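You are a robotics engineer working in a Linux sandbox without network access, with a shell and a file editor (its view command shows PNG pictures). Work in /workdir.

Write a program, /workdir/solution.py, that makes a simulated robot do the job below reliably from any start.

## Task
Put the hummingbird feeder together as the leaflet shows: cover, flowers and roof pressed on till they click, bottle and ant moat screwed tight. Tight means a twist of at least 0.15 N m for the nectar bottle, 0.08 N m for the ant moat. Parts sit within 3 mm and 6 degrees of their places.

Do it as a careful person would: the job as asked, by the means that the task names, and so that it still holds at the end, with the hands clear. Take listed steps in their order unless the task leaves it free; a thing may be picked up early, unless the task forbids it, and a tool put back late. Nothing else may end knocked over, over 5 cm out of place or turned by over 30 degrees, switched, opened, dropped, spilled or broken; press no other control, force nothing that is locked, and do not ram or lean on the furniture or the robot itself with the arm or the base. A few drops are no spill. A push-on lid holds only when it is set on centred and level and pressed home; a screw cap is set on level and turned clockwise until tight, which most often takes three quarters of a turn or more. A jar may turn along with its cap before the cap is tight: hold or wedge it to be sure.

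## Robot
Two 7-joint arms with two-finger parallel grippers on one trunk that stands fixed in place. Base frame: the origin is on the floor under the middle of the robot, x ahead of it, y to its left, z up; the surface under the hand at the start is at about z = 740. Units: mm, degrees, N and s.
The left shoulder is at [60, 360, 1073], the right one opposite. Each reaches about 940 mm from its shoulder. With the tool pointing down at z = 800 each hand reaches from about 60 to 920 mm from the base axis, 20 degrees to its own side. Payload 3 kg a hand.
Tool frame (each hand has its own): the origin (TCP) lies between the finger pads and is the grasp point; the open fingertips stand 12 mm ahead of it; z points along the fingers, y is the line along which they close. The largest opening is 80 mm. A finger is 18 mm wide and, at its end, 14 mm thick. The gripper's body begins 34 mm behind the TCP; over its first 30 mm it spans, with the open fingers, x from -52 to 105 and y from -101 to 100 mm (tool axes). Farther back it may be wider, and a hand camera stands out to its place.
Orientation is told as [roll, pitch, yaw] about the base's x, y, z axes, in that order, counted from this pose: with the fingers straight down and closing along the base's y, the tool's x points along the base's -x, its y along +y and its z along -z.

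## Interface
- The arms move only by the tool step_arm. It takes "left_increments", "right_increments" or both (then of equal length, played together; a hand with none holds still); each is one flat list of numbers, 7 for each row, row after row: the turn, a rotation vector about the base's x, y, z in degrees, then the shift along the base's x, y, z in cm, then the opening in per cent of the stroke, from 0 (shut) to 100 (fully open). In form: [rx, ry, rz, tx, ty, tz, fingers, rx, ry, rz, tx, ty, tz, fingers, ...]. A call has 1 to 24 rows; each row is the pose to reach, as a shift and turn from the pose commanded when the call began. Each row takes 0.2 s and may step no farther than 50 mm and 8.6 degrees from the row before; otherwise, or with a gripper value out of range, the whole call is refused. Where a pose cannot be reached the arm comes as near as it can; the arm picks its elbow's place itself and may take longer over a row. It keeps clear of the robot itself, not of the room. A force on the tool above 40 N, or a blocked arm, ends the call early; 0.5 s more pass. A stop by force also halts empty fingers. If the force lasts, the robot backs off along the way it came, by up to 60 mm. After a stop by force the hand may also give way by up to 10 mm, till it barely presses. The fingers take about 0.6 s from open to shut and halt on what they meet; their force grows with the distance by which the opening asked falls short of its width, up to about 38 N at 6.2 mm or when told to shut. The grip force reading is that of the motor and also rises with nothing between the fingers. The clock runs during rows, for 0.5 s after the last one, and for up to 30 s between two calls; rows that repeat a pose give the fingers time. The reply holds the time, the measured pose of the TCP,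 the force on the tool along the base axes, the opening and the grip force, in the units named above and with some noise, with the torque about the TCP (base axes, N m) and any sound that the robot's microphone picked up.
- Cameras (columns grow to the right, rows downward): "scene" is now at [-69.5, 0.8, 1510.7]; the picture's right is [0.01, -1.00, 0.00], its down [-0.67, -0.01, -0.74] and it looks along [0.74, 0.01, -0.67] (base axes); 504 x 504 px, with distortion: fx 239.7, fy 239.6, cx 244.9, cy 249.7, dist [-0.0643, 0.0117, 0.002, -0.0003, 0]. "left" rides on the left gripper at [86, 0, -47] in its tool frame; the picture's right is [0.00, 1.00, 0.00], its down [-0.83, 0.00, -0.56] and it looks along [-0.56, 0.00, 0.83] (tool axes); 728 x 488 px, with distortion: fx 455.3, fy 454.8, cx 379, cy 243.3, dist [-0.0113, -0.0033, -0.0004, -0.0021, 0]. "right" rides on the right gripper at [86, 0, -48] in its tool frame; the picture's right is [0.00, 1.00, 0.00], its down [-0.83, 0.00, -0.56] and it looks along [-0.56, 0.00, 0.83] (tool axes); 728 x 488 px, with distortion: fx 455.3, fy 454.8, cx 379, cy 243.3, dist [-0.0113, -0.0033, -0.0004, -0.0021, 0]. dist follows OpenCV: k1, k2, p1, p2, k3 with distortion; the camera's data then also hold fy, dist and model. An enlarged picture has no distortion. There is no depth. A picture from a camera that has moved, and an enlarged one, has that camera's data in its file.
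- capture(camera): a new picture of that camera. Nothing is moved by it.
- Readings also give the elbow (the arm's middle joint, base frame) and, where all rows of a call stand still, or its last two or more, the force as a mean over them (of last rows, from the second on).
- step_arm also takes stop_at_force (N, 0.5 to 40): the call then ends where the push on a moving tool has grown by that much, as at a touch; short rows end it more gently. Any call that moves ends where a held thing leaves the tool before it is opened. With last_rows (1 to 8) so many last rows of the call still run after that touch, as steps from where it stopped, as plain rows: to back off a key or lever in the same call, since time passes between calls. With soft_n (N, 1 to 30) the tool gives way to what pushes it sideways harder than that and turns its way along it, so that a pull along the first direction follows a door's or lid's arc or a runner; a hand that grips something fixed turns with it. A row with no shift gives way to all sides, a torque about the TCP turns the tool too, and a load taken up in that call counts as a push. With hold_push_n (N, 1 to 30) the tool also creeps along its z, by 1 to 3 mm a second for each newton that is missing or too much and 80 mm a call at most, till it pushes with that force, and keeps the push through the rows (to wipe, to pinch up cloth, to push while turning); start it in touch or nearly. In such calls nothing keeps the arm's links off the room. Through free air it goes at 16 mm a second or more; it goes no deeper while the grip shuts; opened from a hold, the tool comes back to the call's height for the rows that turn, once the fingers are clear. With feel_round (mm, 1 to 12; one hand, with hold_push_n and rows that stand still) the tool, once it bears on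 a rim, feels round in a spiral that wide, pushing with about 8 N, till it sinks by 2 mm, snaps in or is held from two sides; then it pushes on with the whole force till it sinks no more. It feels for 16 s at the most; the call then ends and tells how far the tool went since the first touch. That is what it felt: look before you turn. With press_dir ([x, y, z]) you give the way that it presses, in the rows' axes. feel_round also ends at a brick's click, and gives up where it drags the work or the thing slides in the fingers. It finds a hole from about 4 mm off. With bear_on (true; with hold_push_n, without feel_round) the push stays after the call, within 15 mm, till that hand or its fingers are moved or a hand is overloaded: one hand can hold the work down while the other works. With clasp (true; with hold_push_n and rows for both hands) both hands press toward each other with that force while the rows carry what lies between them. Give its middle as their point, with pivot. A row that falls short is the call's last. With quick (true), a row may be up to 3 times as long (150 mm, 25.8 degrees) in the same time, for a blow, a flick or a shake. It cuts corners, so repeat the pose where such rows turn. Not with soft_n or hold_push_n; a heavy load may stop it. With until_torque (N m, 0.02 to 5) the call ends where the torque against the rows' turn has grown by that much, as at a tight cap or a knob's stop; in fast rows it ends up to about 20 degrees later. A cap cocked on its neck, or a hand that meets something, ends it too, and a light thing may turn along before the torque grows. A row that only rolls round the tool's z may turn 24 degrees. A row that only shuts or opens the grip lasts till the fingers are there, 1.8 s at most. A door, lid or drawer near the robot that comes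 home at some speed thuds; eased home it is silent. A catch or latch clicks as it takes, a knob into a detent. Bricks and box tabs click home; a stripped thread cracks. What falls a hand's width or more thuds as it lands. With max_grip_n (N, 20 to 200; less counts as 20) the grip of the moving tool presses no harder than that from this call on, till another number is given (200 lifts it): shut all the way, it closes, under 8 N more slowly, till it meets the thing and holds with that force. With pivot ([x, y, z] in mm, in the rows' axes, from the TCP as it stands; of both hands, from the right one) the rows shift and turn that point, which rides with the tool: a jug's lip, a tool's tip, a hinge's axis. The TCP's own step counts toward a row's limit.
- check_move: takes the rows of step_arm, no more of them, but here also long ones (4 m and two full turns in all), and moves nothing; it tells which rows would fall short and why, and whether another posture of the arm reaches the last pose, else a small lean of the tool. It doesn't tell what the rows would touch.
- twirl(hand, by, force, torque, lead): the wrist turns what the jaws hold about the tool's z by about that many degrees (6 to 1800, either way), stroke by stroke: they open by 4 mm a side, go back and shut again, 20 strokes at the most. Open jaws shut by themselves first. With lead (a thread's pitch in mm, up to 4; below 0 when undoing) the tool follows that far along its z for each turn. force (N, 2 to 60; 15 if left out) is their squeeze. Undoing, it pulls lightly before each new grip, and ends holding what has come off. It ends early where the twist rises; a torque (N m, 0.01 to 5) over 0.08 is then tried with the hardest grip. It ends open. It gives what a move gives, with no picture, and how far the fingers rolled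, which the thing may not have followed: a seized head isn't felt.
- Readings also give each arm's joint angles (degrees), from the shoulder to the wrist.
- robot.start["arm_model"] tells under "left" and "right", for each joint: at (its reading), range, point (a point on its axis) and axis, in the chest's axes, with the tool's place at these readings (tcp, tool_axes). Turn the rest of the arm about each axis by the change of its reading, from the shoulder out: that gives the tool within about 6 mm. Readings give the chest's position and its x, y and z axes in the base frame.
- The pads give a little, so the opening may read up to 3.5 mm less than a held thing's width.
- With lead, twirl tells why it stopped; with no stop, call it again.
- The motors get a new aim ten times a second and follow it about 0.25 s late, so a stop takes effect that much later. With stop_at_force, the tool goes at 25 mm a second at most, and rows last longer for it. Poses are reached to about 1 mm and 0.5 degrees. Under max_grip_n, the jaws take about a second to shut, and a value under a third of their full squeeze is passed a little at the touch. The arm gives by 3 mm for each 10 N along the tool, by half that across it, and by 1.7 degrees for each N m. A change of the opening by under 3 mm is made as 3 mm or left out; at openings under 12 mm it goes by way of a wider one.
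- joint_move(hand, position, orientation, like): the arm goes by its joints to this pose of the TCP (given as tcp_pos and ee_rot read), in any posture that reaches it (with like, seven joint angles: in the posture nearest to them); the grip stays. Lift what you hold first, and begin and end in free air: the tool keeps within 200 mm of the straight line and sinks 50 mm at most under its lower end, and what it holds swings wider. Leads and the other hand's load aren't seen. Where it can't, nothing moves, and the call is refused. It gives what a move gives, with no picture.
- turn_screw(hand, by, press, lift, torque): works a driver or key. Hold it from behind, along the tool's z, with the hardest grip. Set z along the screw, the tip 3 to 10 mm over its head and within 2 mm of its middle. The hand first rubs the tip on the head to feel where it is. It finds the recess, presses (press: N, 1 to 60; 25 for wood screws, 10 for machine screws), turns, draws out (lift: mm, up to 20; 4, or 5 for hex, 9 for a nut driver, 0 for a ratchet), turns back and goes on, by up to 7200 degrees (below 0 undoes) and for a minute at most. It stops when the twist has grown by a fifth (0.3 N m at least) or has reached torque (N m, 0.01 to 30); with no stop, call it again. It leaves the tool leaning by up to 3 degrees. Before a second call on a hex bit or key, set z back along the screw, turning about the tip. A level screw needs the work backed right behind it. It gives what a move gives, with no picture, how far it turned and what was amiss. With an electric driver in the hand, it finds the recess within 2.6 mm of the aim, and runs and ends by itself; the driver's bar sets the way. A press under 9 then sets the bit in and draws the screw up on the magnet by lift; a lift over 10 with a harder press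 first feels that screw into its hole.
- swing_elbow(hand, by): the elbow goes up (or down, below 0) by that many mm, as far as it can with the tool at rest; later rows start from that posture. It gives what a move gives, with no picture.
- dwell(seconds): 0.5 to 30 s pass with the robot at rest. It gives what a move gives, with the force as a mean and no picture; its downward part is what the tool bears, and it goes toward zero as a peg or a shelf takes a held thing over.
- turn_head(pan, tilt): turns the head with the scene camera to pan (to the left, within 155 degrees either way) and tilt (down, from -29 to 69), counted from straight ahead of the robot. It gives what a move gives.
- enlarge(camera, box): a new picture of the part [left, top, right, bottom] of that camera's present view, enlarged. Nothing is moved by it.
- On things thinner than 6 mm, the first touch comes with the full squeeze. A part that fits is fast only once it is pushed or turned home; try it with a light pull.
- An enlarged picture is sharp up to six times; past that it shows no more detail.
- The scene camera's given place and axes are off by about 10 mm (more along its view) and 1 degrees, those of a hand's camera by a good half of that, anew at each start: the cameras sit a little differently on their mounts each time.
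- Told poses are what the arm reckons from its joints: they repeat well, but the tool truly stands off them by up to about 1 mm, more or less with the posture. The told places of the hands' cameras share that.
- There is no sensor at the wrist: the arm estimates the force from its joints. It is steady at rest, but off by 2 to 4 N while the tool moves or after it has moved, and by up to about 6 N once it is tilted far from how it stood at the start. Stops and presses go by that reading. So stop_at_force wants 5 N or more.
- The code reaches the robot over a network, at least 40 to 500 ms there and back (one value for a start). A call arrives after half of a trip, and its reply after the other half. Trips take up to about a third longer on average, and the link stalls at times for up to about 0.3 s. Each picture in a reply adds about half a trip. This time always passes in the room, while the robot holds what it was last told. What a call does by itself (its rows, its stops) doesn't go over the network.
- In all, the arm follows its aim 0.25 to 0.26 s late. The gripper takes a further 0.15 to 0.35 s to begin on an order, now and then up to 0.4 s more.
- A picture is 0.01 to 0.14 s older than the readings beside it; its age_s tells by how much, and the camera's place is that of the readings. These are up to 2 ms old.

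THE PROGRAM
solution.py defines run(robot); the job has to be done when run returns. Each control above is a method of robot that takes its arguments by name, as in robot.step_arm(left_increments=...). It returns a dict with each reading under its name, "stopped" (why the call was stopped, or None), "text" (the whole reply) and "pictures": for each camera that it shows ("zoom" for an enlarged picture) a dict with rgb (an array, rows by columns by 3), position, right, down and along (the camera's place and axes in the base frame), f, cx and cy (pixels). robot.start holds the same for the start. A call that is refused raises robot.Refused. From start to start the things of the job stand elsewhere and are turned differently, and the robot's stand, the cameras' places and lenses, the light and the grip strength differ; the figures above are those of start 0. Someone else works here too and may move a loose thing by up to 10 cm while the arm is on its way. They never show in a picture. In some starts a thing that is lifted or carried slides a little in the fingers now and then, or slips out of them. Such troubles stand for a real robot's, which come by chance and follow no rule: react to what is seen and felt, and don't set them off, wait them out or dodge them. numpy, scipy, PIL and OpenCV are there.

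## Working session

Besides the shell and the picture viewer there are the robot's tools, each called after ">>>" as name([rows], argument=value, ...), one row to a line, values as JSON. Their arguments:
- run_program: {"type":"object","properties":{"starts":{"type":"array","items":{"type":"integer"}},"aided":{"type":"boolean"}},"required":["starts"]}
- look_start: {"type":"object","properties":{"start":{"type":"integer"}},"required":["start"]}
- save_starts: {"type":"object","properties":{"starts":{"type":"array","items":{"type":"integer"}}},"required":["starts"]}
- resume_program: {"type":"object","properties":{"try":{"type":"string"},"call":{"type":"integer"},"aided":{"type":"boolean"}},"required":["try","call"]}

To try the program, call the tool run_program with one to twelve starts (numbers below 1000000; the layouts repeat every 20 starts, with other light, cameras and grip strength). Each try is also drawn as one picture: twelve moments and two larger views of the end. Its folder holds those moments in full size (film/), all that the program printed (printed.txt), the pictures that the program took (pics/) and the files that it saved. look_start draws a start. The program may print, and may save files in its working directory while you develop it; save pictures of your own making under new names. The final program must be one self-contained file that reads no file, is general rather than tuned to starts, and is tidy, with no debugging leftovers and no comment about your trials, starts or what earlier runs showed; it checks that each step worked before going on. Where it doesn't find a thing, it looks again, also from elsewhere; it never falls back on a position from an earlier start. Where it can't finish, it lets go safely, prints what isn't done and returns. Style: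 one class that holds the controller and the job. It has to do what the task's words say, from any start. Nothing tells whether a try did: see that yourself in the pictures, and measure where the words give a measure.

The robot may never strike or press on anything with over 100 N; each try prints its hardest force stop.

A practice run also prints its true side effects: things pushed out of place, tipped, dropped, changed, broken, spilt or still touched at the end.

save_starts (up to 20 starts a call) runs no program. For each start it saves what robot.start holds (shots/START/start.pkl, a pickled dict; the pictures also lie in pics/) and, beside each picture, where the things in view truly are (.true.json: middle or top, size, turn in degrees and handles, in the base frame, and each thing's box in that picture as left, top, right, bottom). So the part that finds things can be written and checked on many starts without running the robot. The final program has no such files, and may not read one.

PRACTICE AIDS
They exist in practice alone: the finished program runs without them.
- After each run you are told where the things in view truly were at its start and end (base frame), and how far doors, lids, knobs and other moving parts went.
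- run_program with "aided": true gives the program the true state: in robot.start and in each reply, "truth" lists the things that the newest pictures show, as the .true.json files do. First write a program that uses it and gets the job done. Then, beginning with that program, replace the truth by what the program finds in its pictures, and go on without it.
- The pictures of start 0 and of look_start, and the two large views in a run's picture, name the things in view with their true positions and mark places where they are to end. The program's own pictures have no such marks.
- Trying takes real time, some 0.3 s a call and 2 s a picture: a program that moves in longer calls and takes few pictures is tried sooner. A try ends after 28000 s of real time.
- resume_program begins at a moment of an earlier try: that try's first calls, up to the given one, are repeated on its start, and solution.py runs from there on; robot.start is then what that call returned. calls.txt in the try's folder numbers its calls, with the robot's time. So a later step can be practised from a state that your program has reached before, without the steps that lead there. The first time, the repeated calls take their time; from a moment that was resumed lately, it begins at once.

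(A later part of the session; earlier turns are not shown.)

```bash
cd /workdir; cat src/d_plan.py; cat dev/debug.py; cat dev/build.sh
```

```text
# ------------------------------------------------------------------ planning


def facts(**values):
    defaults = dict(base=None, seat=0.0, rim=0.0, depths=(0,), tilts=(0,), leans=(), stand=4.0,
                    count=1, squeeze=0.0, hides=False)
    return SimpleNamespace(**{**defaults, **values})


# base, seat: the part that it goes on, and its height on that part when home.
# entry, touch: its heights over the seat where it is clear, and where it comes to rest.
# grip, rim, depths: where the pads take it. width, openings, squeeze: the jaws' gaps for that.
# tilts, leans: how it can lie as a rule, and after a fall. stand: about how far over the table.
# hides: whether it hides its base from above. pitch, push: its thread, and the push to tighten it.
# crown, straddle: the height at which the fingertips press on it, and the gap between them then.
PARTS = {
    "basin": facts(entry=12, touch=0, grip=28, rim=54.4, width=2.2, openings=(26,), stand=0,
                   leans=(7, 14)),
    "ring": facts(base="basin", seat=10.5, entry=23.5, touch=0, grip=13, rim=85, depths=(0, 3),
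                  width=6.8, openings=(13.5,), stand=9, leans=(5, 10, 16)),
    "cover": facts(base="basin", seat=28, entry=6, touch=1.3, grip=27, depths=(2.5,), width=38.8,
                   openings=(56, 48), leans=(7, 14, 22), hides=True, crown=36, straddle=22),
    "bottle": facts(base="cover", seat=19, entry=21, touch=9, grip=110, depths=(3,), width=55.6,
                    openings=(74, 66), tilts=(0, 90), leans=(83, 97, 180), pitch=3, push=19),
    "roof": facts(base="bottle", seat=118, entry=10, touch=1.3, grip=28, depths=(5.5, 8), width=25.7,
                  openings=(44, 35), tilts=(0, 130), leans=(12, 24, 118, 142), hides=True,
                  crown=33.7, straddle=13),
    "moat": facts(base="roof", seat=34, entry=12, touch=3, grip=28, depths=(8,), width=49.7,
                  openings=(66, 58), tilts=(0, 51, 90), leans=(12, 38, 64, 77, 105), pitch=1, push=11),
    "washer": facts(base="cover", seat=14.5, entry=32, touch=20, grip=13.4, width=23.5,
                    openings=(42,), squeeze=23.5, stand=9, leans=(14, 28)),
    "flower": facts(base="cover", seat=8, entry=9, touch=1, grip=15.4, depths=(4, 6, 8, 10), count=5,
                    width=28.6, openings=(40, 35), tilts=(0, 49, 90, 155), leans=(22, 70, 120, 180),
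                    crown=24.3, straddle=0),
}
FURNISHINGS = {"leaflet": facts(stand=0), "flower tray": facts(), "perch tray": facts()}
THINGS = {**PARTS, **FURNISHINGS}


def nearer_hand(place):
    return min(SHOULDER, key=lambda hand: length(place - SHOULDER[hand]))


def easy_yaw(hand, place):
    """The yaw at which the wrist is in the middle of its travel."""
    return bearing(place - SHOULDER[hand]) + MIDDLE_TWIST[hand]


def wrist_of(tool):
    return carried(tool, (0, 0, -210))


def slant_of(tool):
    return tilt_of(tool @ POINT_DOWN)


def twist_of(hand, tool):
    yaw = bearing(uprighted(tool @ POINT_DOWN)[:3, 0])
    return wrapped(yaw - easy_yaw(hand, wrist_of(tool)))


def stretch_of(hand, tool):
    x, y, z = (wrist_of(tool) - SHOULDER[hand]) @ tool[:3, :3]
    return np.hypot(z, np.hypot(x, y) - 88)


def reachable(hand, tool):
    slant = slant_of(tool)
    return slant < 52 and 275 < stretch_of(hand, tool) < 700 and abs(twist_of(hand, tool)) < 135 - slant


def outward_of(hand, tool):
    return unit((tool[:3, 3] - SHOULDER[hand]) * [1, 1, 0])


def strained(hand, tool, force):
    """The pose to command so that the tool keeps its place and bears straight down with this force.

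    The loaded arm gives outward as well as upward, which would lever the work sideways.
    """
    reach = (tool[:3, 3] - SHOULDER[hand]) * [1, 1, 0] / 620
    give = 0.12 * reach + (0.3 + 0.25 * reach @ reach) * UP
    return pose(-force * give) @ swivelled(tool, 0.033 * force * np.cross(UP, reach))


def glide(hand, start, end, step=45.0):
    """Eased poses from start to end, turning the way that the wrist can go."""
    first, last = (np.r_[tool[:3, 3], lean_of(-tool[:3, 2]),
                         easy_yaw(hand, wrist_of(tool)) + twist_of(hand, tool)]
                   for tool in (start, end))
    change = last - first
    rows = max(length(change[:3]) / step, (length(change[3:6]) + abs(change[6])) / 8)
    if length(change) < 0.05:
        return []
    shares = np.cumsum([1, 1] if rows < 1 else [0.3, 0.7, *[1] * int(rows - 1), 0.7, 0.3])
    return [tool_pose(values[:3], values[6], values[3:6])
            for values in first + np.outer(shares / shares[-1], change)]


def hand_boxes(opening, load=None):
    """Boxes in the tool frame round the hand, its cameras, its fingers and what it holds."""
    boxes = [((-32, -103, -115), (32, 103, -34)), ((-53, -50, -88), (-28, 50, -46)),
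             ((30, -20, -102), (112, 20, -46)), ((-46, -46, -160), (46, 90, -108)),
             ((-110, -110, -320), (110, 110, -150))]
    for x, inner, outer, back, front in ((9, 0, 14.5, -7, 12.5), (10, 3, 21, -16, -7),
                                         (11, 3, 28, -34, -16)):
        boxes += [((-x, side * (opening / 2 + inner), back), (x, side * (opening / 2 + outer), front))
                  for side in (-1, 1)]
    if load is not None:
        boxes.append((load.min(0), load.max(0)))
    boxes = np.array(boxes, float)
    return boxes.mean(1), abs(boxes[:, 1] - boxes[:, 0]) / 2


def clearance(tool, boxes, points, most=30.0):
    """The least gap from the boxes to these points and to the table, told up to most."""
    centres, halves = boxes
    bottom = tool[2, 3] + (centres @ tool[2, :3] - halves @ abs(tool[2, :3])).min()
    local = (points[points[:, 2] > bottom - most] - tool[:3, 3]) @ tool[:3, :3]
    excess = abs(local[length(local[:, :2]) < 260, None] - centres) - halves
    gaps = length(np.maximum(excess, 0)) + np.minimum(excess.max(2), 0)
    return min(gaps.min(initial=most), bottom - TABLE)


def tightness(gap):
    """The cost of working with so little room."""
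    return np.inf if gap < -6 else 0.4 * max(5 - gap, 0) ** 2 + 20 * max(-gap, 0)


def grips(thing):
    """The tool's poses in the part's frame for taking hold of it, each with a cost."""
    part = PARTS[thing.kind]
    if tilt_of(thing.pose) < 8:
        angles, pitches = np.arange(0, 360, 9 if part.rim else 18), [0]
    else:
        skews = np.add.outer([0, 180], [0, -12, 12, -24, 24]).ravel()
        angles, pitches = bearing(thing.pose[2]) + skews, range(-174, 180, 6)
    for angle, pitch, depth, side in product(angles, pitches, part.depths, {part.rim, -part.rim}):
        grip = spin(angle) @ pose((0, side, part.grip), (0, pitch, 0)) @ rise(depth) @ POINT_DOWN
        slant = slant_of(thing.pose @ grip)
        across_petals = thing.kind == "flower" and abs(wrapped(angle, 36)) < 9
        if slant < 50:
            yield grip, (0.7 * (depth - part.depths[0]) + (slant ** 2 + pitch ** 2) / 250
                         + 1.5 * across_petals)


def likeness(tool, other):
    """How nearly two grips are the same, from 0 to 1."""
    axes = abs((tool[:3, 1:3] * other[:3, 1:3]).sum(0))
    return ramp(length((tool - other)[:3, 3]), 8, 3) * (axes ** [6, 12]).prod()


def placing(hand, kind, grip, seat, points, near=None):
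    """The best turn about the seat's axis for setting a part on with this grip, and its cost."""
    part = PARTS[kind]
    boxes = hand_boxes(part.width + 9)
    choices = []
    for turn in range(0, 360, 6):
        tool = seat @ spin(turn) @ rise(part.touch + 2) @ grip
        if reachable(hand, tool) and reachable(hand, rise(part.entry + 50) @ tool):
            cost = abs(twist_of(hand, tool)) / 100
            choices.append((cost + (0 if near is None else length(turn_between(near, tool)) / 30),
                            turn, tool))
    best = SimpleNamespace(cost=np.inf)
    for cost, turn, tool in sorted(choices, key=lambda choice: choice[0]):
        if cost < best.cost:
            cost += tightness(clearance(tool, boxes, points, 5))
        if cost < best.cost:
            best = SimpleNamespace(cost=cost, tool=seat @ spin(turn) @ grip)
    return best




# ---- development logging
import time as _time, pickle as _pickle, traceback as _tb, functools as _ft, os as _os
np.set_printoptions(suppress=True, linewidth=220, precision=1)
_LOG = open('log.txt', 'w'); _S = SimpleNamespace(job=None, n=0, calls=0, view=None, depth=0, truth=[], t0=_time.process_time())
_os.makedirs('v', exist_ok=True)
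_NAME = {'basin': 'feeder basin', 'ring': 'perch ring', 'washer': 'neck washer', 'cover': 'feeder cover', 'crown': 'feeder cover', 'flower': 'feeder flower', 'bottle': 'nectar bottle', 'roof': 'copper roof', 'moat': 'ant moat'}
_H = {'basin': 34, 'ring': 11, 'washer': 5, 'cover': 36, 'crown': 36, 'flower': 24, 'bottle': 128, 'roof': 46, 'moat': 62}
def _log(*a):
    print('%6.1f c%d' % (_S.job.readings['time'], _S.calls), ' ' * _S.depth, *a, file=_LOG, flush=True)
def _desc(t):
    s = '%s %s T%.1f y%.0f m%.2f' % (t.kind, t.pose[:3, 3], tilt_of(t.pose), bearing(t.pose[:3, 0]), t.merit)
    c = [o for o in _S.truth if o['name'] == _NAME.get(t.kind)]
    if c:
        p = carried(t.pose, UP * _H[t.kind] / 2); o = min(c, key=lambda o: length(p - o['centre']))
        s += ' ERR %s trueT%d y%d' % (p - o['centre'], o['tilt'], o['yaw'])
    return s
def _flush():
    if _S.view is None: return
    v, rgb, n = _S.view; _S.view = None
    im = rgb.copy(); im[v.free == 0] //= 2
    for t in _S.job.things:
        px = project(v, middle(t))[0]
        if not (-300 < px[0] < 1000 and -300 < px[1] < 800): continue
        for x, y in project(v, contour(t, v, _S.job.around_of(t) if t.kind in PARTS else [])[0])[0]:
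            if 0 < x < 728 and 0 < y < 488: cv2.circle(im, (int(x * 8), int(y * 8)), 5, (0, 255, 0) if t is not _S.job.work else (0, 255, 255), -1, cv2.LINE_AA, 3)
    cv2.putText(im, str(n), (5, 22), 0, .8, (255, 255, 255), 2)
    cv2.imwrite('v/%03d.jpg' % n, im[..., ::-1], [1, 88])
def _state(j):
    cp = lambda t: dict(kind=t.kind, work=t is j.work, pose=t.pose.copy(), fitted=t.fitted, merit=t.merit)
    return dict(things=[cp(t) for t in j.things], leads=[cp(t) for t in j.leads], **{k: _pickle.loads(_pickle.dumps(v)) for k, v in vars(j).items() if k not in ('robot', 'readings', 'things', 'work', 'leads', 'carry_out')})
_call = FeederAssembly.call
def _call2(self, control, **kw):
    _flush()
    r = _call(self, control, **kw); _S.calls += 1; h = self.hand
    t = r.get('truth')
    if t: _S.truth = t['things'] if isinstance(t, dict) else t
    if t and self.grip is not None and control == 'step_arm':
        w = self.work; c = [o for o in _S.truth if o['name'] == _NAME[w.kind]]; tool = self.tool()
        if c:
            o = min(c, key=lambda o: length(tool[:3, 3] - o['centre'])); p = carried(inverse(tool), o['centre'])
            if getattr(_S, 'w', None) is not w or length(p - _S.p) > 1.6 or abs(o['tilt'] - _S.tl) > 1.5:
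                _log('INHAND', w.kind, 'true', p, 'believed', carried(inverse(self.grip), UP * _H[w.kind] / 2), 'tilt', o['tilt'], 'slant%.0f z%.0f' % (slant_of(tool), tool[2, 3])); _S.w, _S.p, _S.tl = w, p, o['tilt']
    _S.reply = r
    if control == 'joint_move': _log('JOINTS joint_move', r[h + '_joint angles'])
    if control == 'step_arm':
        o = {k: v for k, v in kw.items() if 'incr' not in k}
        extra = [l[:260] for l in r['text'].split('\n') if not l.startswith(('left_', 'right_', 'time', 'chest', 'head', 'left joints', 'right joints', 'stops so', 'truth'))]
        if o or extra or len(kw[h + '_increments']) == 7 or (self.work and self.work.fitted and self.grip is not None and len(kw[h + '_increments']) > 30):
            _log('ARM', h, o, r[h + '_tcp_pos'], r[h + '_ee_rot'], 'F', r[h + '_wrist_force'], 'M', r[h + '_moment'], 'w', r[h + '_grip_width'], [e.replace('the force on the tool changed by as much as was asked; the commanded pose now lies on the row\'s line, as far along as the tool got', 'touch') for e in extra])
        j = r[h + '_joint angles']
        if abs(j[0]) > 135 or abs(j[2]) > 135 or abs(j[6] + 45) > 152 or abs(j[4]) > 150 or j[5] < -27 or j[5] > 168 or j[3] > 168: _log('JOINTS', j)
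    return r
FeederAssembly.call = _call2
_look = FeederAssembly.look
def _look2(self):
    v = _look(self); _S.n += 1; pic = _S.reply['pictures']['zoom']
    _S.view = v, pic['rgb'], _S.n
    _pickle.dump(dict(pic={**pic, 'rgb': cv2.imencode('.png', pic['rgb'])[1]}, tool=self.tool(), width=self.readings[self.hand + '_grip_width'], truth=_S.truth, state=_state(self)), open('v/%03d.pkl' % _S.n, 'wb'))
    _log('LOOK', _S.n, self.hand, self.tool()[:3, 3], 'tw%.0f sl%.0f' % (twist_of(self.hand, self.tool()), slant_of(self.tool())), 'j7', self.readings[self.hand + '_joint angles'][6], 'cpu%.0f' % (_time.process_time() - _S.t0))
    return v
FeederAssembly.look = _look2
def _wrap(name, after=None, before=None):
    f = getattr(FeederAssembly, name)
    def g(self, *a, **k):
        if before: before(self, *a)
        _S.depth += 1
        try: r = f(self, *a, **k)
        except Exception as e:
            if not getattr(e, 'logged', 0): _log('RAISE', name, repr(e)); e.logged = 1
            if not isinstance(e, RuntimeError): _tb.print_exc(file=_LOG)
            raise
        finally: _S.depth -= 1
        if after: after(self, r, *a)
        return r
    setattr(FeederAssembly, name, g)
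def _step(s, step, *a):
    _log('=====', step.__name__, *a); _pickle.dump(_state(s), open('v/state_c%d.pkl' % _S.calls, 'wb'))
_wrap('carry_out', before=_step)
_wrap('observe', lambda s, r, t, *a: _log('observe', r, _desc(t)))
_wrap('discover', lambda s, r, *a: [_log('new', _desc(t)) for t in s.things if id(t) not in _S.old], lambda s, *a: setattr(_S, 'old', [id(t) for t in s.things]))
_wrap('calibrate', lambda s, r, t: _log('mount', s.mounts[s.hand][:3, 3], _desc(t)))
_wrap('locate_feeder', lambda s, r, k, *a: _log('feeder', r, _desc(s.fitted(k)), 'merit %.2f' % _S.last.merit))
_wrap('locate_held', lambda s, r, *a: _log('held', r, 'm%.2f' % _S.last.merit, _desc(s.work), 'change', (_S.g @ inverse(s.grip))[:3, 3], turn_between(np.eye(4), _S.g @ inverse(s.grip))), lambda s, *a: setattr(_S, 'g', s.grip) or setattr(_S, 'g', s.grip))
_wrap('plan_pick', lambda s, r, *a: _log('plan', r.hand, _desc(r.thing), 'cost%.1f open%.0f slant%.0f pitch%.0f gz%.1f tw%.0f' % (r.cost, r.opening, slant_of(r.tool), slant_of(r.grip), r.grip[2, 3], twist_of(r.hand, r.tool))))
_wrap('measure', lambda s, r, w, *a: _log('measure', r, (_S.last.pose - s.seat(w.kind))[:3, 3], _desc(_S.last)))
_wrap('free_spot', lambda s, r, *a: _log('site', r))
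_wrap('forget', lambda s, r, t: _log('FORGET', _desc(t)))
_wrap('deliver', lambda s, r, *a: _log('delivered', _desc(s.work), 'over seat', (s.work.pose - s.seat(s.work.kind))[:3, 3]))
for _n in ('inspect', 'hover', 'fetch', 'put_down', 'recover', 'search', 'click', 'move', 'take_hold'): _wrap(_n)
_wrap('bear', lambda s, r, rest, f: _log('bear', f, 'd', (s.tool() - rest)[:3, 3], 'F', _S.reply[s.hand + '_wrist_force'], 'M', _S.reply[s.hand + '_moment'], _S.reply.get('heard') or ''))
_wrap('search_feeder', lambda s, r, k, t: _log('search_feeder', [_desc(t) for t in s.things if t.kind == k]))
_recognise = recognise
def recognise(*a, **k):
    _S.last = _recognise(*a, **k); return _S.last
def run(robot):
    if 'RESUME' in globals(): robot.start['pictures'] = {h: dict(rgb=np.zeros((488, 728, 3)), right=(1, 0, 0), down=(0, 1, 0), along=(0, 0, 1), position=(0, 0, 0)) for h in SHOULDER}
    j = _S.job = FeederAssembly(robot)
    try: _go(j)
    finally: _flush()
def _go(j):
    if 'RESUME' not in globals(): j.run()
    else:
        st = RESUME
        for k, v in st.items():
            if k not in ('things', 'leads'): setattr(j, k, v)
        for key in ('things', 'leads'):
            for d in st[key]:
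                t = body(d['kind'], d['pose']); t.fitted = d['fitted']; t.merit = d['merit']; getattr(j, key).append(t)
                if t.kind == 'cover': t.shape = COVERS[j.flowers]
                if d['work']: j.work = t
        skip = [sum(t.fitted and t is not j.work for t in j.things) + j.flowers]
        _co = j.carry_out
        def co(step, *a):
            skip[0] -= 1
            return True if skip[0] >= 0 else _co(step, *a)
        j.carry_out = co
        j.run()
#!/bin/bash
cd /workdir; cat src/[a-e]_*.py > solution.py
[ "$1" = final ] || cat dev/debug.py >> solution.py
python3 -c "
import ast;ast.parse(open('/workdir/solution.py').read())"; wc -l solution.py
```

```bash
cd /workdir; grep -n "=====\|RAISE" runs/046_start117/log.txt | cut -c1-200; cat runs/046_start117/printed.txt | head -50
```

```text
1:   0.0 c0  ===== stand_basin basin
65: 150.9 c47  ===== lay_in ring
85: 194.8 c64  ===== press_on cover
116: 242.3 c92  ===== plug_in flower
144: 288.0 c117  ===== plug_in flower
155: 304.2 c124    RAISE fetch RuntimeError('the fingers met something at the flower')
166: 319.1 c131    RAISE fetch RuntimeError('the fingers met something at the flower')
185: 351.5 c149  ===== plug_in flower
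205: 383.8 c166  ===== plug_in flower
216: 399.9 c172    RAISE fetch RuntimeError('the fingers met something at the flower')
244: 453.8 c198    RAISE inspect RuntimeError('the flower is not on its place')
262: 488.1 c211    RAISE fetch RuntimeError('the fingers met something at the flower')
303: 558.1 c251    RAISE inspect RuntimeError('the flower is not on its place')
350: 649.8 c295    RAISE inspect RuntimeError('the flower is not on its place')
380: 734.8 c321  ===== plug_in flower
399: 776.5 c338     RAISE hover RuntimeError('the feeder is not to be seen')
409: 802.6 c347     RAISE hover RuntimeError('the feeder is not to be seen')
419: 828.6 c356     RAISE hover RuntimeError('the feeder is not to be seen')
429: 854.3 c365     RAISE hover RuntimeError('the feeder is not to be seen')
439: 879.7 c374     RAISE hover RuntimeError('the feeder is not to be seen')
449: 905.1 c383     RAISE hover RuntimeError('the feeder is not to be seen')
459: 930.9 c392     RAISE hover RuntimeError('the feeder is not to be seen')
469: 957.2 c401     RAISE hover RuntimeError('the feeder is not to be seen')
479: 983.2 c410     RAISE hover RuntimeError('the feeder is not to be seen')
489:1009.4 c419     RAISE hover RuntimeError('the feeder is not to be seen')
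490:1009.4 c419  ===== withdraw
493:1018.9 c420     RAISE move RuntimeError('the arm was stopped on its way')
496:1026.4 c423     RAISE move RuntimeError('the arm was stopped on its way')
Mishap: the fingers met something at the flower.
Mishap: the fingers met something at the flower.
Mishap: the fingers met something at the flower.
Mishap: the flower is not on its place.
Mishap: the fingers met something at the flower.
Mishap: the flower is not on its place.
Mishap: the flower is not on its place.
Mishap: the feeder is not to be seen.
Mishap: the feeder is not to be seen.
Mishap: the feeder is not to be seen.
Mishap: the feeder is not to be seen.
Mishap: the feeder is not to be seen.
Mishap: the feeder is not to be seen.
Mishap: the feeder is not to be seen.
Mishap: the feeder is not to be seen.
Mishap: the feeder is not to be seen.
Mishap: the feeder is not to be seen.
Mishap: the arm was stopped on its way.
Mishap: the arm was stopped on its way.
Not done: flower, washer, bottle, roof, moat.
```

```bash
cd /workdir; cat src/c_vision.py
```

```text
# -------------------------------------------------------------------- vision


def body(kind, frame):
    return SimpleNamespace(kind=kind, shape=SHAPES[kind], pose=frame, merit=0.0, fitted=False)


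def placed(thing, frame):
    return SimpleNamespace(**{**vars(thing), "pose": frame})


def middle(thing):
    return carried(thing.pose, thing.shape.centre)


def lowest(thing):
    return carried(thing.pose, thing.shape.edges)[:, 2].min()


def ramp(values, low, high):
    return np.clip((values - low) / (high - low), 0, 1)


def colour_maps(rgb):
    """For each colour of the kit, how well each pixel agrees with it (0 to 1)."""
    smooth = cv2.GaussianBlur(rgb.astype(np.float32) / 255, (0, 0), 1.0)
    hue, saturation, value = cv2.split(cv2.cvtColor(smooth, cv2.COLOR_RGB2HSV))

    pallor = smooth.min(2)
    contrast = pallor / (cv2.blur(pallor, (81, 81)) + 0.01)

    def near(wanted, width, slope):
        return ramp(abs(wrapped(hue - wanted)), width + slope, width)

    return {
        "red": near(358, 12, 5) * ramp(saturation, 0.35, 0.5),
        "yellow": near(46, 12, 5) * ramp(saturation, 0.4, 0.55),
        "teal": near(167, 35, 20) * ramp(saturation, 0.08, 0.18),
        "copper": near(20, 7, 6) * ramp(saturation, 0.42, 0.56),
        "brown": near(30, 15, 10) * ramp(saturation, 0.12, 0.25),
        "white": ramp(saturation, 0.5, 0.3) * ramp(contrast, 1.0, 1.2),
        "grey": ramp(saturation - 0.15 * near(230, 50, 30), 0.25, 0.15) * ramp(value, 0.15, 0.28),
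        "black": ramp(saturation, 0.4, 0.25) * ramp(value, 0.75, 0.4),
    }


def told_pose(picture):
    camera = np.eye(4)
    camera[:3] = np.column_stack([picture[key] for key in ("right", "down", "along", "position")])
    return camera


def make_view(picture, tool, mount, opening):
    """A picture made ready for matching; mount is the camera's pose in the tool frame."""
    image = cv2.GaussianBlur(np.sqrt(picture["rgb"].astype(np.float32) / 255), (0, 0), 0.9)
    dx, dy = (cv2.Sobel(image, -1, *order, scale=1 / 8) for order in ((1, 0), (0, 1)))
    direction = np.dstack([(dx * dx - dy * dy).sum(2), 2 * (dx * dy).sum(2)])
    strength = length(direction)[..., None]
    view = SimpleNamespace(
        camera=tool @ mount, image=image, focal=picture["f"],
        centre=np.array([picture["cx"], picture["cy"]]), colours=colour_maps(picture["rgb"]),
        directions=direction / (strength + 0.015 ** 2), free=np.zeros(image.shape[:2], np.uint8))
    view.free[4:-4, 4:-4] = 1
    for side in (-1, 1):
        for outline in ([(0, 13), (16, 13), (17, -8), (0, -8)],
                        [(2, -8), (17, -8), (30, -26), (30, -40), (2, -40)]):
            corners = [(x, side * (opening / 2 + y - 0.5), z) for y, z in outline for x in (-11, 11)]
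            blank(view.free, view, carried(tool, corners))
    return view


def blank(image, view, points):
    """Clear the part of the image that these points span."""
    pixels = np.clip(project(view, points)[0], -9999, 9999)
    cv2.fillConvexPoly(image, cv2.convexHull(pixels.astype(np.int32)), 0)


def project(view, points):
    """The pixels of these points, and how many pixels a mm covers there."""
    local = (points - view.camera[:3, 3]) @ view.camera[:3, :3]
    scale = view.focal / np.maximum(local[..., 2], 1.0)
    return local[..., :2] * scale[..., None] + view.centre, scale


def sample(image, pixels, mode=cv2.INTER_LINEAR):
    count = pixels.size // 2
    grid = np.zeros((count // 256 + 1, 256, 2), np.float32)
    grid.reshape(-1, 2)[:count] = np.clip(pixels.reshape(-1, 2), -9999, 9999)
    values = cv2.remap(image, grid, None, mode, borderMode=cv2.BORDER_CONSTANT)
    return values.reshape(-1, *image.shape[2:])[:count].reshape(pixels.shape[:-1] + image.shape[2:])


def hidden(points, eye, things):
    """Which points are screened from the eye by these things."""
    screened = np.zeros(len(points), bool)
    for thing in things:
        back = inverse(thing.pose)
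        starts = carried(back, points)
        rays = unit(carried(back, eye) - starts)
        for solid in thing.shape.solids:
            offsets = solid.heart - starts
            nearest = (offsets * rays).sum(1)
            half = np.sqrt(np.maximum(solid.radius ** 2 - length(offsets) ** 2 + nearest ** 2, 0))
            meets = np.flatnonzero((half > 0) & (nearest + half > 0.6) & ~screened)
            if len(meets):
                steps = np.linspace(np.maximum(nearest - half, 0.6)[meets], (nearest + half)[meets],
                                    int(np.clip(2 * solid.radius, 20, 120)), axis=1)
                path = starts[meets, None] + rays[meets, None] * steps[..., None]
                screened[meets] = within(solid, path).any(1)
    return screened


def contour(thing, view, others=()):
    """The thing's edges and flanks that the camera can see: points and tangents."""
    eye = view.camera[:3, 3]
    points, tangents = [thing.shape.edges], [thing.shape.tangents]
    for solid in thing.shape.solids:
        x, y, z = carried(inverse(thing.pose), eye) - solid.centre
        for (r0, z0), (r1, z1) in zip(solid.outline, np.roll(solid.outline, -1, 0)):
            count = int(np.hypot(r1 - r0, z1 - z0) / thing.shape.spacing)
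            if z1 <= z0 or count < 2:
                continue
            cosine = (r0 + (r1 - r0) / (z1 - z0) * (z - z0)) / max(np.hypot(x, y), 1e-6)
            for side in (-1, 1) if abs(cosine) < 1 else ():
                angle = np.arctan2(y, x) + side * np.arccos(cosine)
                ends = [(r * np.cos(angle), r * np.sin(angle), h) for r, h in ((r0, z0), (r1, z1))]
                points.append(np.linspace(*ends, count + 2)[1:-1] + solid.centre)
                tangents.append(np.tile(unit(np.subtract(*ends)), (count, 1)))
    points = carried(thing.pose, np.vstack(points))
    seen = ~hidden(points, eye, [thing, *others])
    return points[seen], np.vstack(tangents)[seen] @ thing.pose[:3, :3].T


def skin(thing, view, others=()):
    """Points of the thing's surface that the camera can see, and their colours."""
    points = carried(thing.pose, thing.shape.skin)
    seen = ~hidden(points, view.camera[:3, 3], [thing, *others])
    return points[seen], thing.shape.colours[seen]


def normals_of(view, points, tangents):
    along = unit(project(view, points + 0.1 * tangents)[0] - project(view, points)[0])
    return np.stack([along[..., 1], -along[..., 0]], -1)


def match_edges(view, points, tangents, reach):
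    """For each contour point, the offset across it to the picture's edge, and a weight."""
    pixels, scale = project(view, points)
    normals = normals_of(view, points, tangents)
    window = np.maximum(reach * scale, 2.0)
    steps = np.linspace(-1.2, 1.2, 37)
    across = pixels[:, None] + normals[:, None] * np.outer(window, steps)[..., None]
    beside = normals[:, None, ::-1] * [-1.2, 1.2]
    profile = sum(sample(view.image, across + k * beside) for k in (-1, 0, 1)) / 3
    slope = length(profile[:, 2:] - profile[:, :-2]) / (window * (steps[2] - steps[0]))[:, None]
    peaks = (slope[:, 1:-1] >= slope[:, 2:]) & (slope[:, 1:-1] > slope[:, :-2])
    best = (peaks * slope[:, 1:-1] * np.exp(-steps[2:-2] ** 2)).argmax(1)
    rows = np.arange(len(points))
    before, peak, after = (slope[rows, best + k] for k in range(3))
    shift = np.clip(0.5 * (before - after) / (before - 2 * peak + after - 1e-9), -1, 1)
    offsets = (steps[best + 2] + shift * (steps[1] - steps[0])) * window
    found = pixels + normals * offsets[:, None]
    doubled = np.c_[normals[:, 0] ** 2 - normals[:, 1] ** 2, 2 * normals.prod(1)]
    aligned = (unit(sample(view.directions, found)) * doubled).sum(1)
    free = sample(view.free, pixels, cv2.INTER_NEAREST) * sample(view.free, found, cv2.INTER_NEAREST)
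    weights = peaks[rows, best] * ramp(peak, 0.003, 0.025) * ramp(aligned, 0.3, 0.8) * free
    return SimpleNamespace(points=points, pixels=pixels, scale=scale, normals=normals,
                           offsets=offsets, weights=weights, free=free > 0)


def fit(thing, views, slack, others=(), axes=None, reach=2.5, shifts=None):
    """Lay the thing's contour on the edges in the views.

    slack is how far it may be from its present pose: three shifts and three turns, about its
    middle or in the given frame. Given the shifts at which each view shows the thing, the camera's pose on its
    hand is adjusted to explain them, and that correction is returned.
    """
    axes, centre = (np.eye(3), middle(thing)) if axes is None else (axes[:3, :3], axes[:3, 3])
    mount_slack = np.array([4, 4, 7, 0.7, 0.7, 0.7]) * (1e-4 if shifts is None else 1)
    spread = np.r_[slack, mount_slack, [0.3] * 3 * len(views)]
    start, cameras = thing.pose, [view.camera for view in views]
    state = np.zeros(len(spread))
    state[12:] = 0 if shifts is None else np.ravel(shifts)
    for window in reach * np.array([1, 0.7, 0.5, 0.35, 0.25, 0.2, 0.2]):
        matrix, vector = np.diag(spread ** -2.0), -state / spread ** 2
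        for k, view in enumerate(views):
            points, tangents = contour(thing, view, others)
            if len(points) < 8:
                continue
            own = slice(12 + 3 * k, 15 + 3 * k)
            found = match_edges(view, points + state[own], tangents, window)
            turn, eye = view.camera[:3, :3], view.camera[:3, 3]
            depthwise = -((found.pixels - view.centre) * found.normals).sum(1) / view.focal
            pull = np.c_[found.normals, depthwise] @ turn.T
            rows = np.zeros((len(points), len(state)))
            rows[:, :3], rows[:, own], rows[:, 6:9] = pull @ axes, pull, -pull @ turn
            rows[:, 3:6] = np.radians(np.cross(points - centre - axes @ state[:3], pull)) @ axes
            rows[:, 9:12] = -np.radians(np.cross(points - eye, pull)) @ turn
            rows *= found.scale[:, None]
            tolerance = np.maximum(0.4 * window * found.scale, 0.6)
            weights = found.weights / (1 + (found.offsets / tolerance) ** 2)
            weights *= min(1, 60 / max(found.weights.sum(), 1)) / 0.5 ** 2
            matrix += rows.T @ (rows * weights[:, None])
            vector += rows.T @ (weights * found.offsets)
        state += np.linalg.solve(matrix, vector)
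        thing.pose = pose(centre + axes @ state[:3], axes @ state[3:6]) @ pose(-centre) @ start
        for view, camera in zip(views, cameras):
            view.camera = camera @ pose(state[6:9], state[9:12])
    return pose(state[6:9], state[9:12])


def merit(thing, view, others=()):
    """How well the view bears the thing out by its edges and colours, from 0 to 1."""
    points, tangents = contour(thing, view, others)
    spots, colours = skin(thing, view, others)
    if len(points) < 8 or len(spots) < 4:
        return 0.0
    found = match_edges(view, points, tangents, 0.6)
    pixels = project(view, spots)[0]
    free = sample(view.free, pixels, cv2.INTER_NEAREST) > 0
    close = ramp(abs(found.offsets) / np.maximum(0.5 * found.scale, 1.2), 1.5, 0.7)
    matching = sum((sample(view.colours[name], pixels) * (colours == name))[free].sum()
                   for name in set(colours))
    borne_out = (np.sqrt(found.weights) * close).sum() / (found.free.sum() + 0.02 * len(points) + 3)
    allowance = 1.2 if thing.kind == "bottle" else 1.0  # it is see-through
    return allowance * borne_out * np.sqrt(matching / (free.sum() + 1))


def exposure(thing, view, others=()):
    """The share of the thing's contour that is in the picture and not behind others."""
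    points = contour(thing, view)[0]
    free = sample(view.free, project(view, points)[0], cv2.INTER_NEAREST) > 0
    return np.sum(~hidden(points[free], view.camera[:3, 3], others)) / max(len(points), 1)


def distinct(thing, view, others):
    """Whether the thing is not mostly behind others, nor a patch of yellow or a thin white line."""
    halo = project(view, middle(thing) + around(1.7 * thing.shape.radius, 24))[0]
    facing = abs(unit(middle(thing) - view.camera[:3, 3]) @ thing.pose[:3, 2])
    return (exposure(thing, view, others) > 0.4 * exposure(thing, view)
            and (thing.kind != "washer" or facing > 0.5)
            and sample(view.colours["yellow"], halo).mean() < 0.6)


def resting(kind, tilt, heading, level):
    """The pose of a part that rests on this level, tipped by tilt, its middle over the origin."""
    frame = spin(heading) @ pose(turn=(0, -tilt, 0))
    frame[:2, 3] = -carried(frame, SHAPES[kind].centre)[:2]
    frame[2, 3] = level - carried(frame, SHAPES[kind].edges)[:, 2].min()
    return frame


def turns_of(model):
    """Turns about the shape's own axis that cover the ways it can look."""
    step = np.clip(200 / model.radius, 4, 18)
    return np.arange(-model.period / 2, model.period / 2, step) if model.period else [0]


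def rests(kind, level, tilts):
    """The ways in which a part can rest on a level with these tilts."""
    model = SHAPES[kind]
    frames = []
    for tilt in tilts:
        swing = model.radius * np.sin(np.radians(tilt))
        headings = np.arange(0, 360, min(15, 600 / swing)) if tilt % 180 else turns_of(model)
        frames += [resting(kind, tilt, heading, level) for heading in headings]
    return frames


def disc(radius, step):
    line = step * np.arange(-(radius // step), radius // step + 1)
    grid = np.stack(np.meshgrid(line, line, [0.0]), -1).reshape(-1, 3)
    return grid[length(grid) <= radius]


def thinned(count, most):
    return np.unique(np.linspace(0, count - 1, min(count, most)).astype(int))


def scan(model, view, frames, shifts, step, others=()):
    """Try each frame at each shift; gives scores by frame and shift."""
    anchor = shifts.mean(0)
    blur = max(0.4 * step * project(view, frames[0][:3, 3] + anchor)[1], 0.6)
    field = cv2.GaussianBlur(view.directions * view.free[..., None], (0, 0), blur)
    field *= 1 / max(np.percentile(length(field[::3, ::3]), 99), 0.1)
    scores = np.zeros((len(frames), len(shifts)))
    for score, frame in zip(scores, frames):
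        thing = placed(model, pose(anchor) @ frame)
        points, tangents = contour(thing, view, others)
        spots, colours = skin(thing, view, others)
        if len(points) < 8 or len(spots) < 4:
            continue
        tint, seen = 0.0, 4.0
        for k in thinned(len(spots), 36):
            pixels = project(view, spots[k] - anchor + shifts)[0][None]
            free = sample(view.free, pixels, cv2.INTER_NEAREST)[0]
            tint, seen = tint + free * sample(view.colours[colours[k]], pixels)[0], seen + free
        tint /= seen
        likely = np.argsort(-tint)[:max(150, 9000 // len(frames))]
        likely = likely[tint[likely] >= 0.4 * tint.max()]
        chosen = thinned(len(points), 180)
        moved = points[chosen, None] - anchor + shifts[likely]
        normals = normals_of(view, moved, tangents[chosen, None])
        pixels = project(view, moved)[0]
        doubled = np.stack([normals[..., 0] ** 2 - normals[..., 1] ** 2, 2 * normals.prod(-1)], -1)
        seen = sample(view.free, pixels, cv2.INTER_NEAREST).sum(0) + 0.15 * len(chosen)
        score[likely] = (sample(field, pixels) * doubled).sum((0, 2)) / seen * (0.3 + tint[likely])
    return scores


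def recognise(model, view, frames, shifts, step, slack, others=(), axes=None, tries=4):
    """The best fit to the view that grows out of the most promising frames and shifts."""
    scores = scan(model, view, frames, shifts, step, others)
    best = None
    for k in np.argsort(-scores.max(1))[:tries]:
        thing = placed(model, pose(shifts[scores[k].argmax()]) @ frames[k])
        fit(thing, [view], slack, others, axes, reach=1.2 * step)
        thing.merit = merit(thing, view, others)
        if best is None or thing.merit > best.merit:
            best = thing
    return best


def peaks(scores, places, apart, count):
    """The best places that lie this far apart."""
    scores, found = scores.copy(), []
    while len(found) < count and scores.max() > 0:
        found.append(places[scores.argmax()])
        scores[length(places - found[-1]) < apart] = 0
    return found


def candidates(kind, view, level, tilts, count, others):
    """The likeliest poses of this kind of thing anywhere in the view."""
    model = body(kind, np.eye(4))
    step = np.clip(model.shape.radius / 12, 3, 9)
    grid = np.stack(np.meshgrid(np.arange(200, 1050, step), np.arange(-650, 900, step), [0.0]), -1)
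    grid = grid[sample(view.free, project(view, grid + level * UP)[0], cv2.INTER_NEAREST) > 0]
    if not len(grid):
        return []
    frames = rests(kind, level, tilts[:1]) + rests(kind, level, tilts[1:2])[::3]
    unexplained = copy(view)
    unexplained.colours = {name: image.copy() for name, image in view.colours.items()}
    for other in others:
        if other.kind not in FURNISHINGS and exposure(other, view):
            for solid in other.shape.solids:
                rims = np.vstack([around(radius, 16, height) for radius, height in solid.outline])
                blank(unexplained.colours[solid.colour], view, carried(other.pose, rims + solid.centre))
    scores = scan(model, unexplained, frames, grid, step).max(0)
    return [recognise(model, view, rests(kind, level, tilts), place + disc(3 * step, step / 2),
                      step / 2, resting_slack(kind), others, tries=3)
            for place in peaks(scores, grid, min(model.shape.radius, 60), count)]


def resting_slack(kind):
    return [9, 9, 0.1, 0.01, 0.01, 5] if kind in FURNISHINGS else [6, 6, 4, 3, 3, 10]


def uprighted(frame):
    return swivelled(frame, -lean_of(frame[:3, 2]))
```

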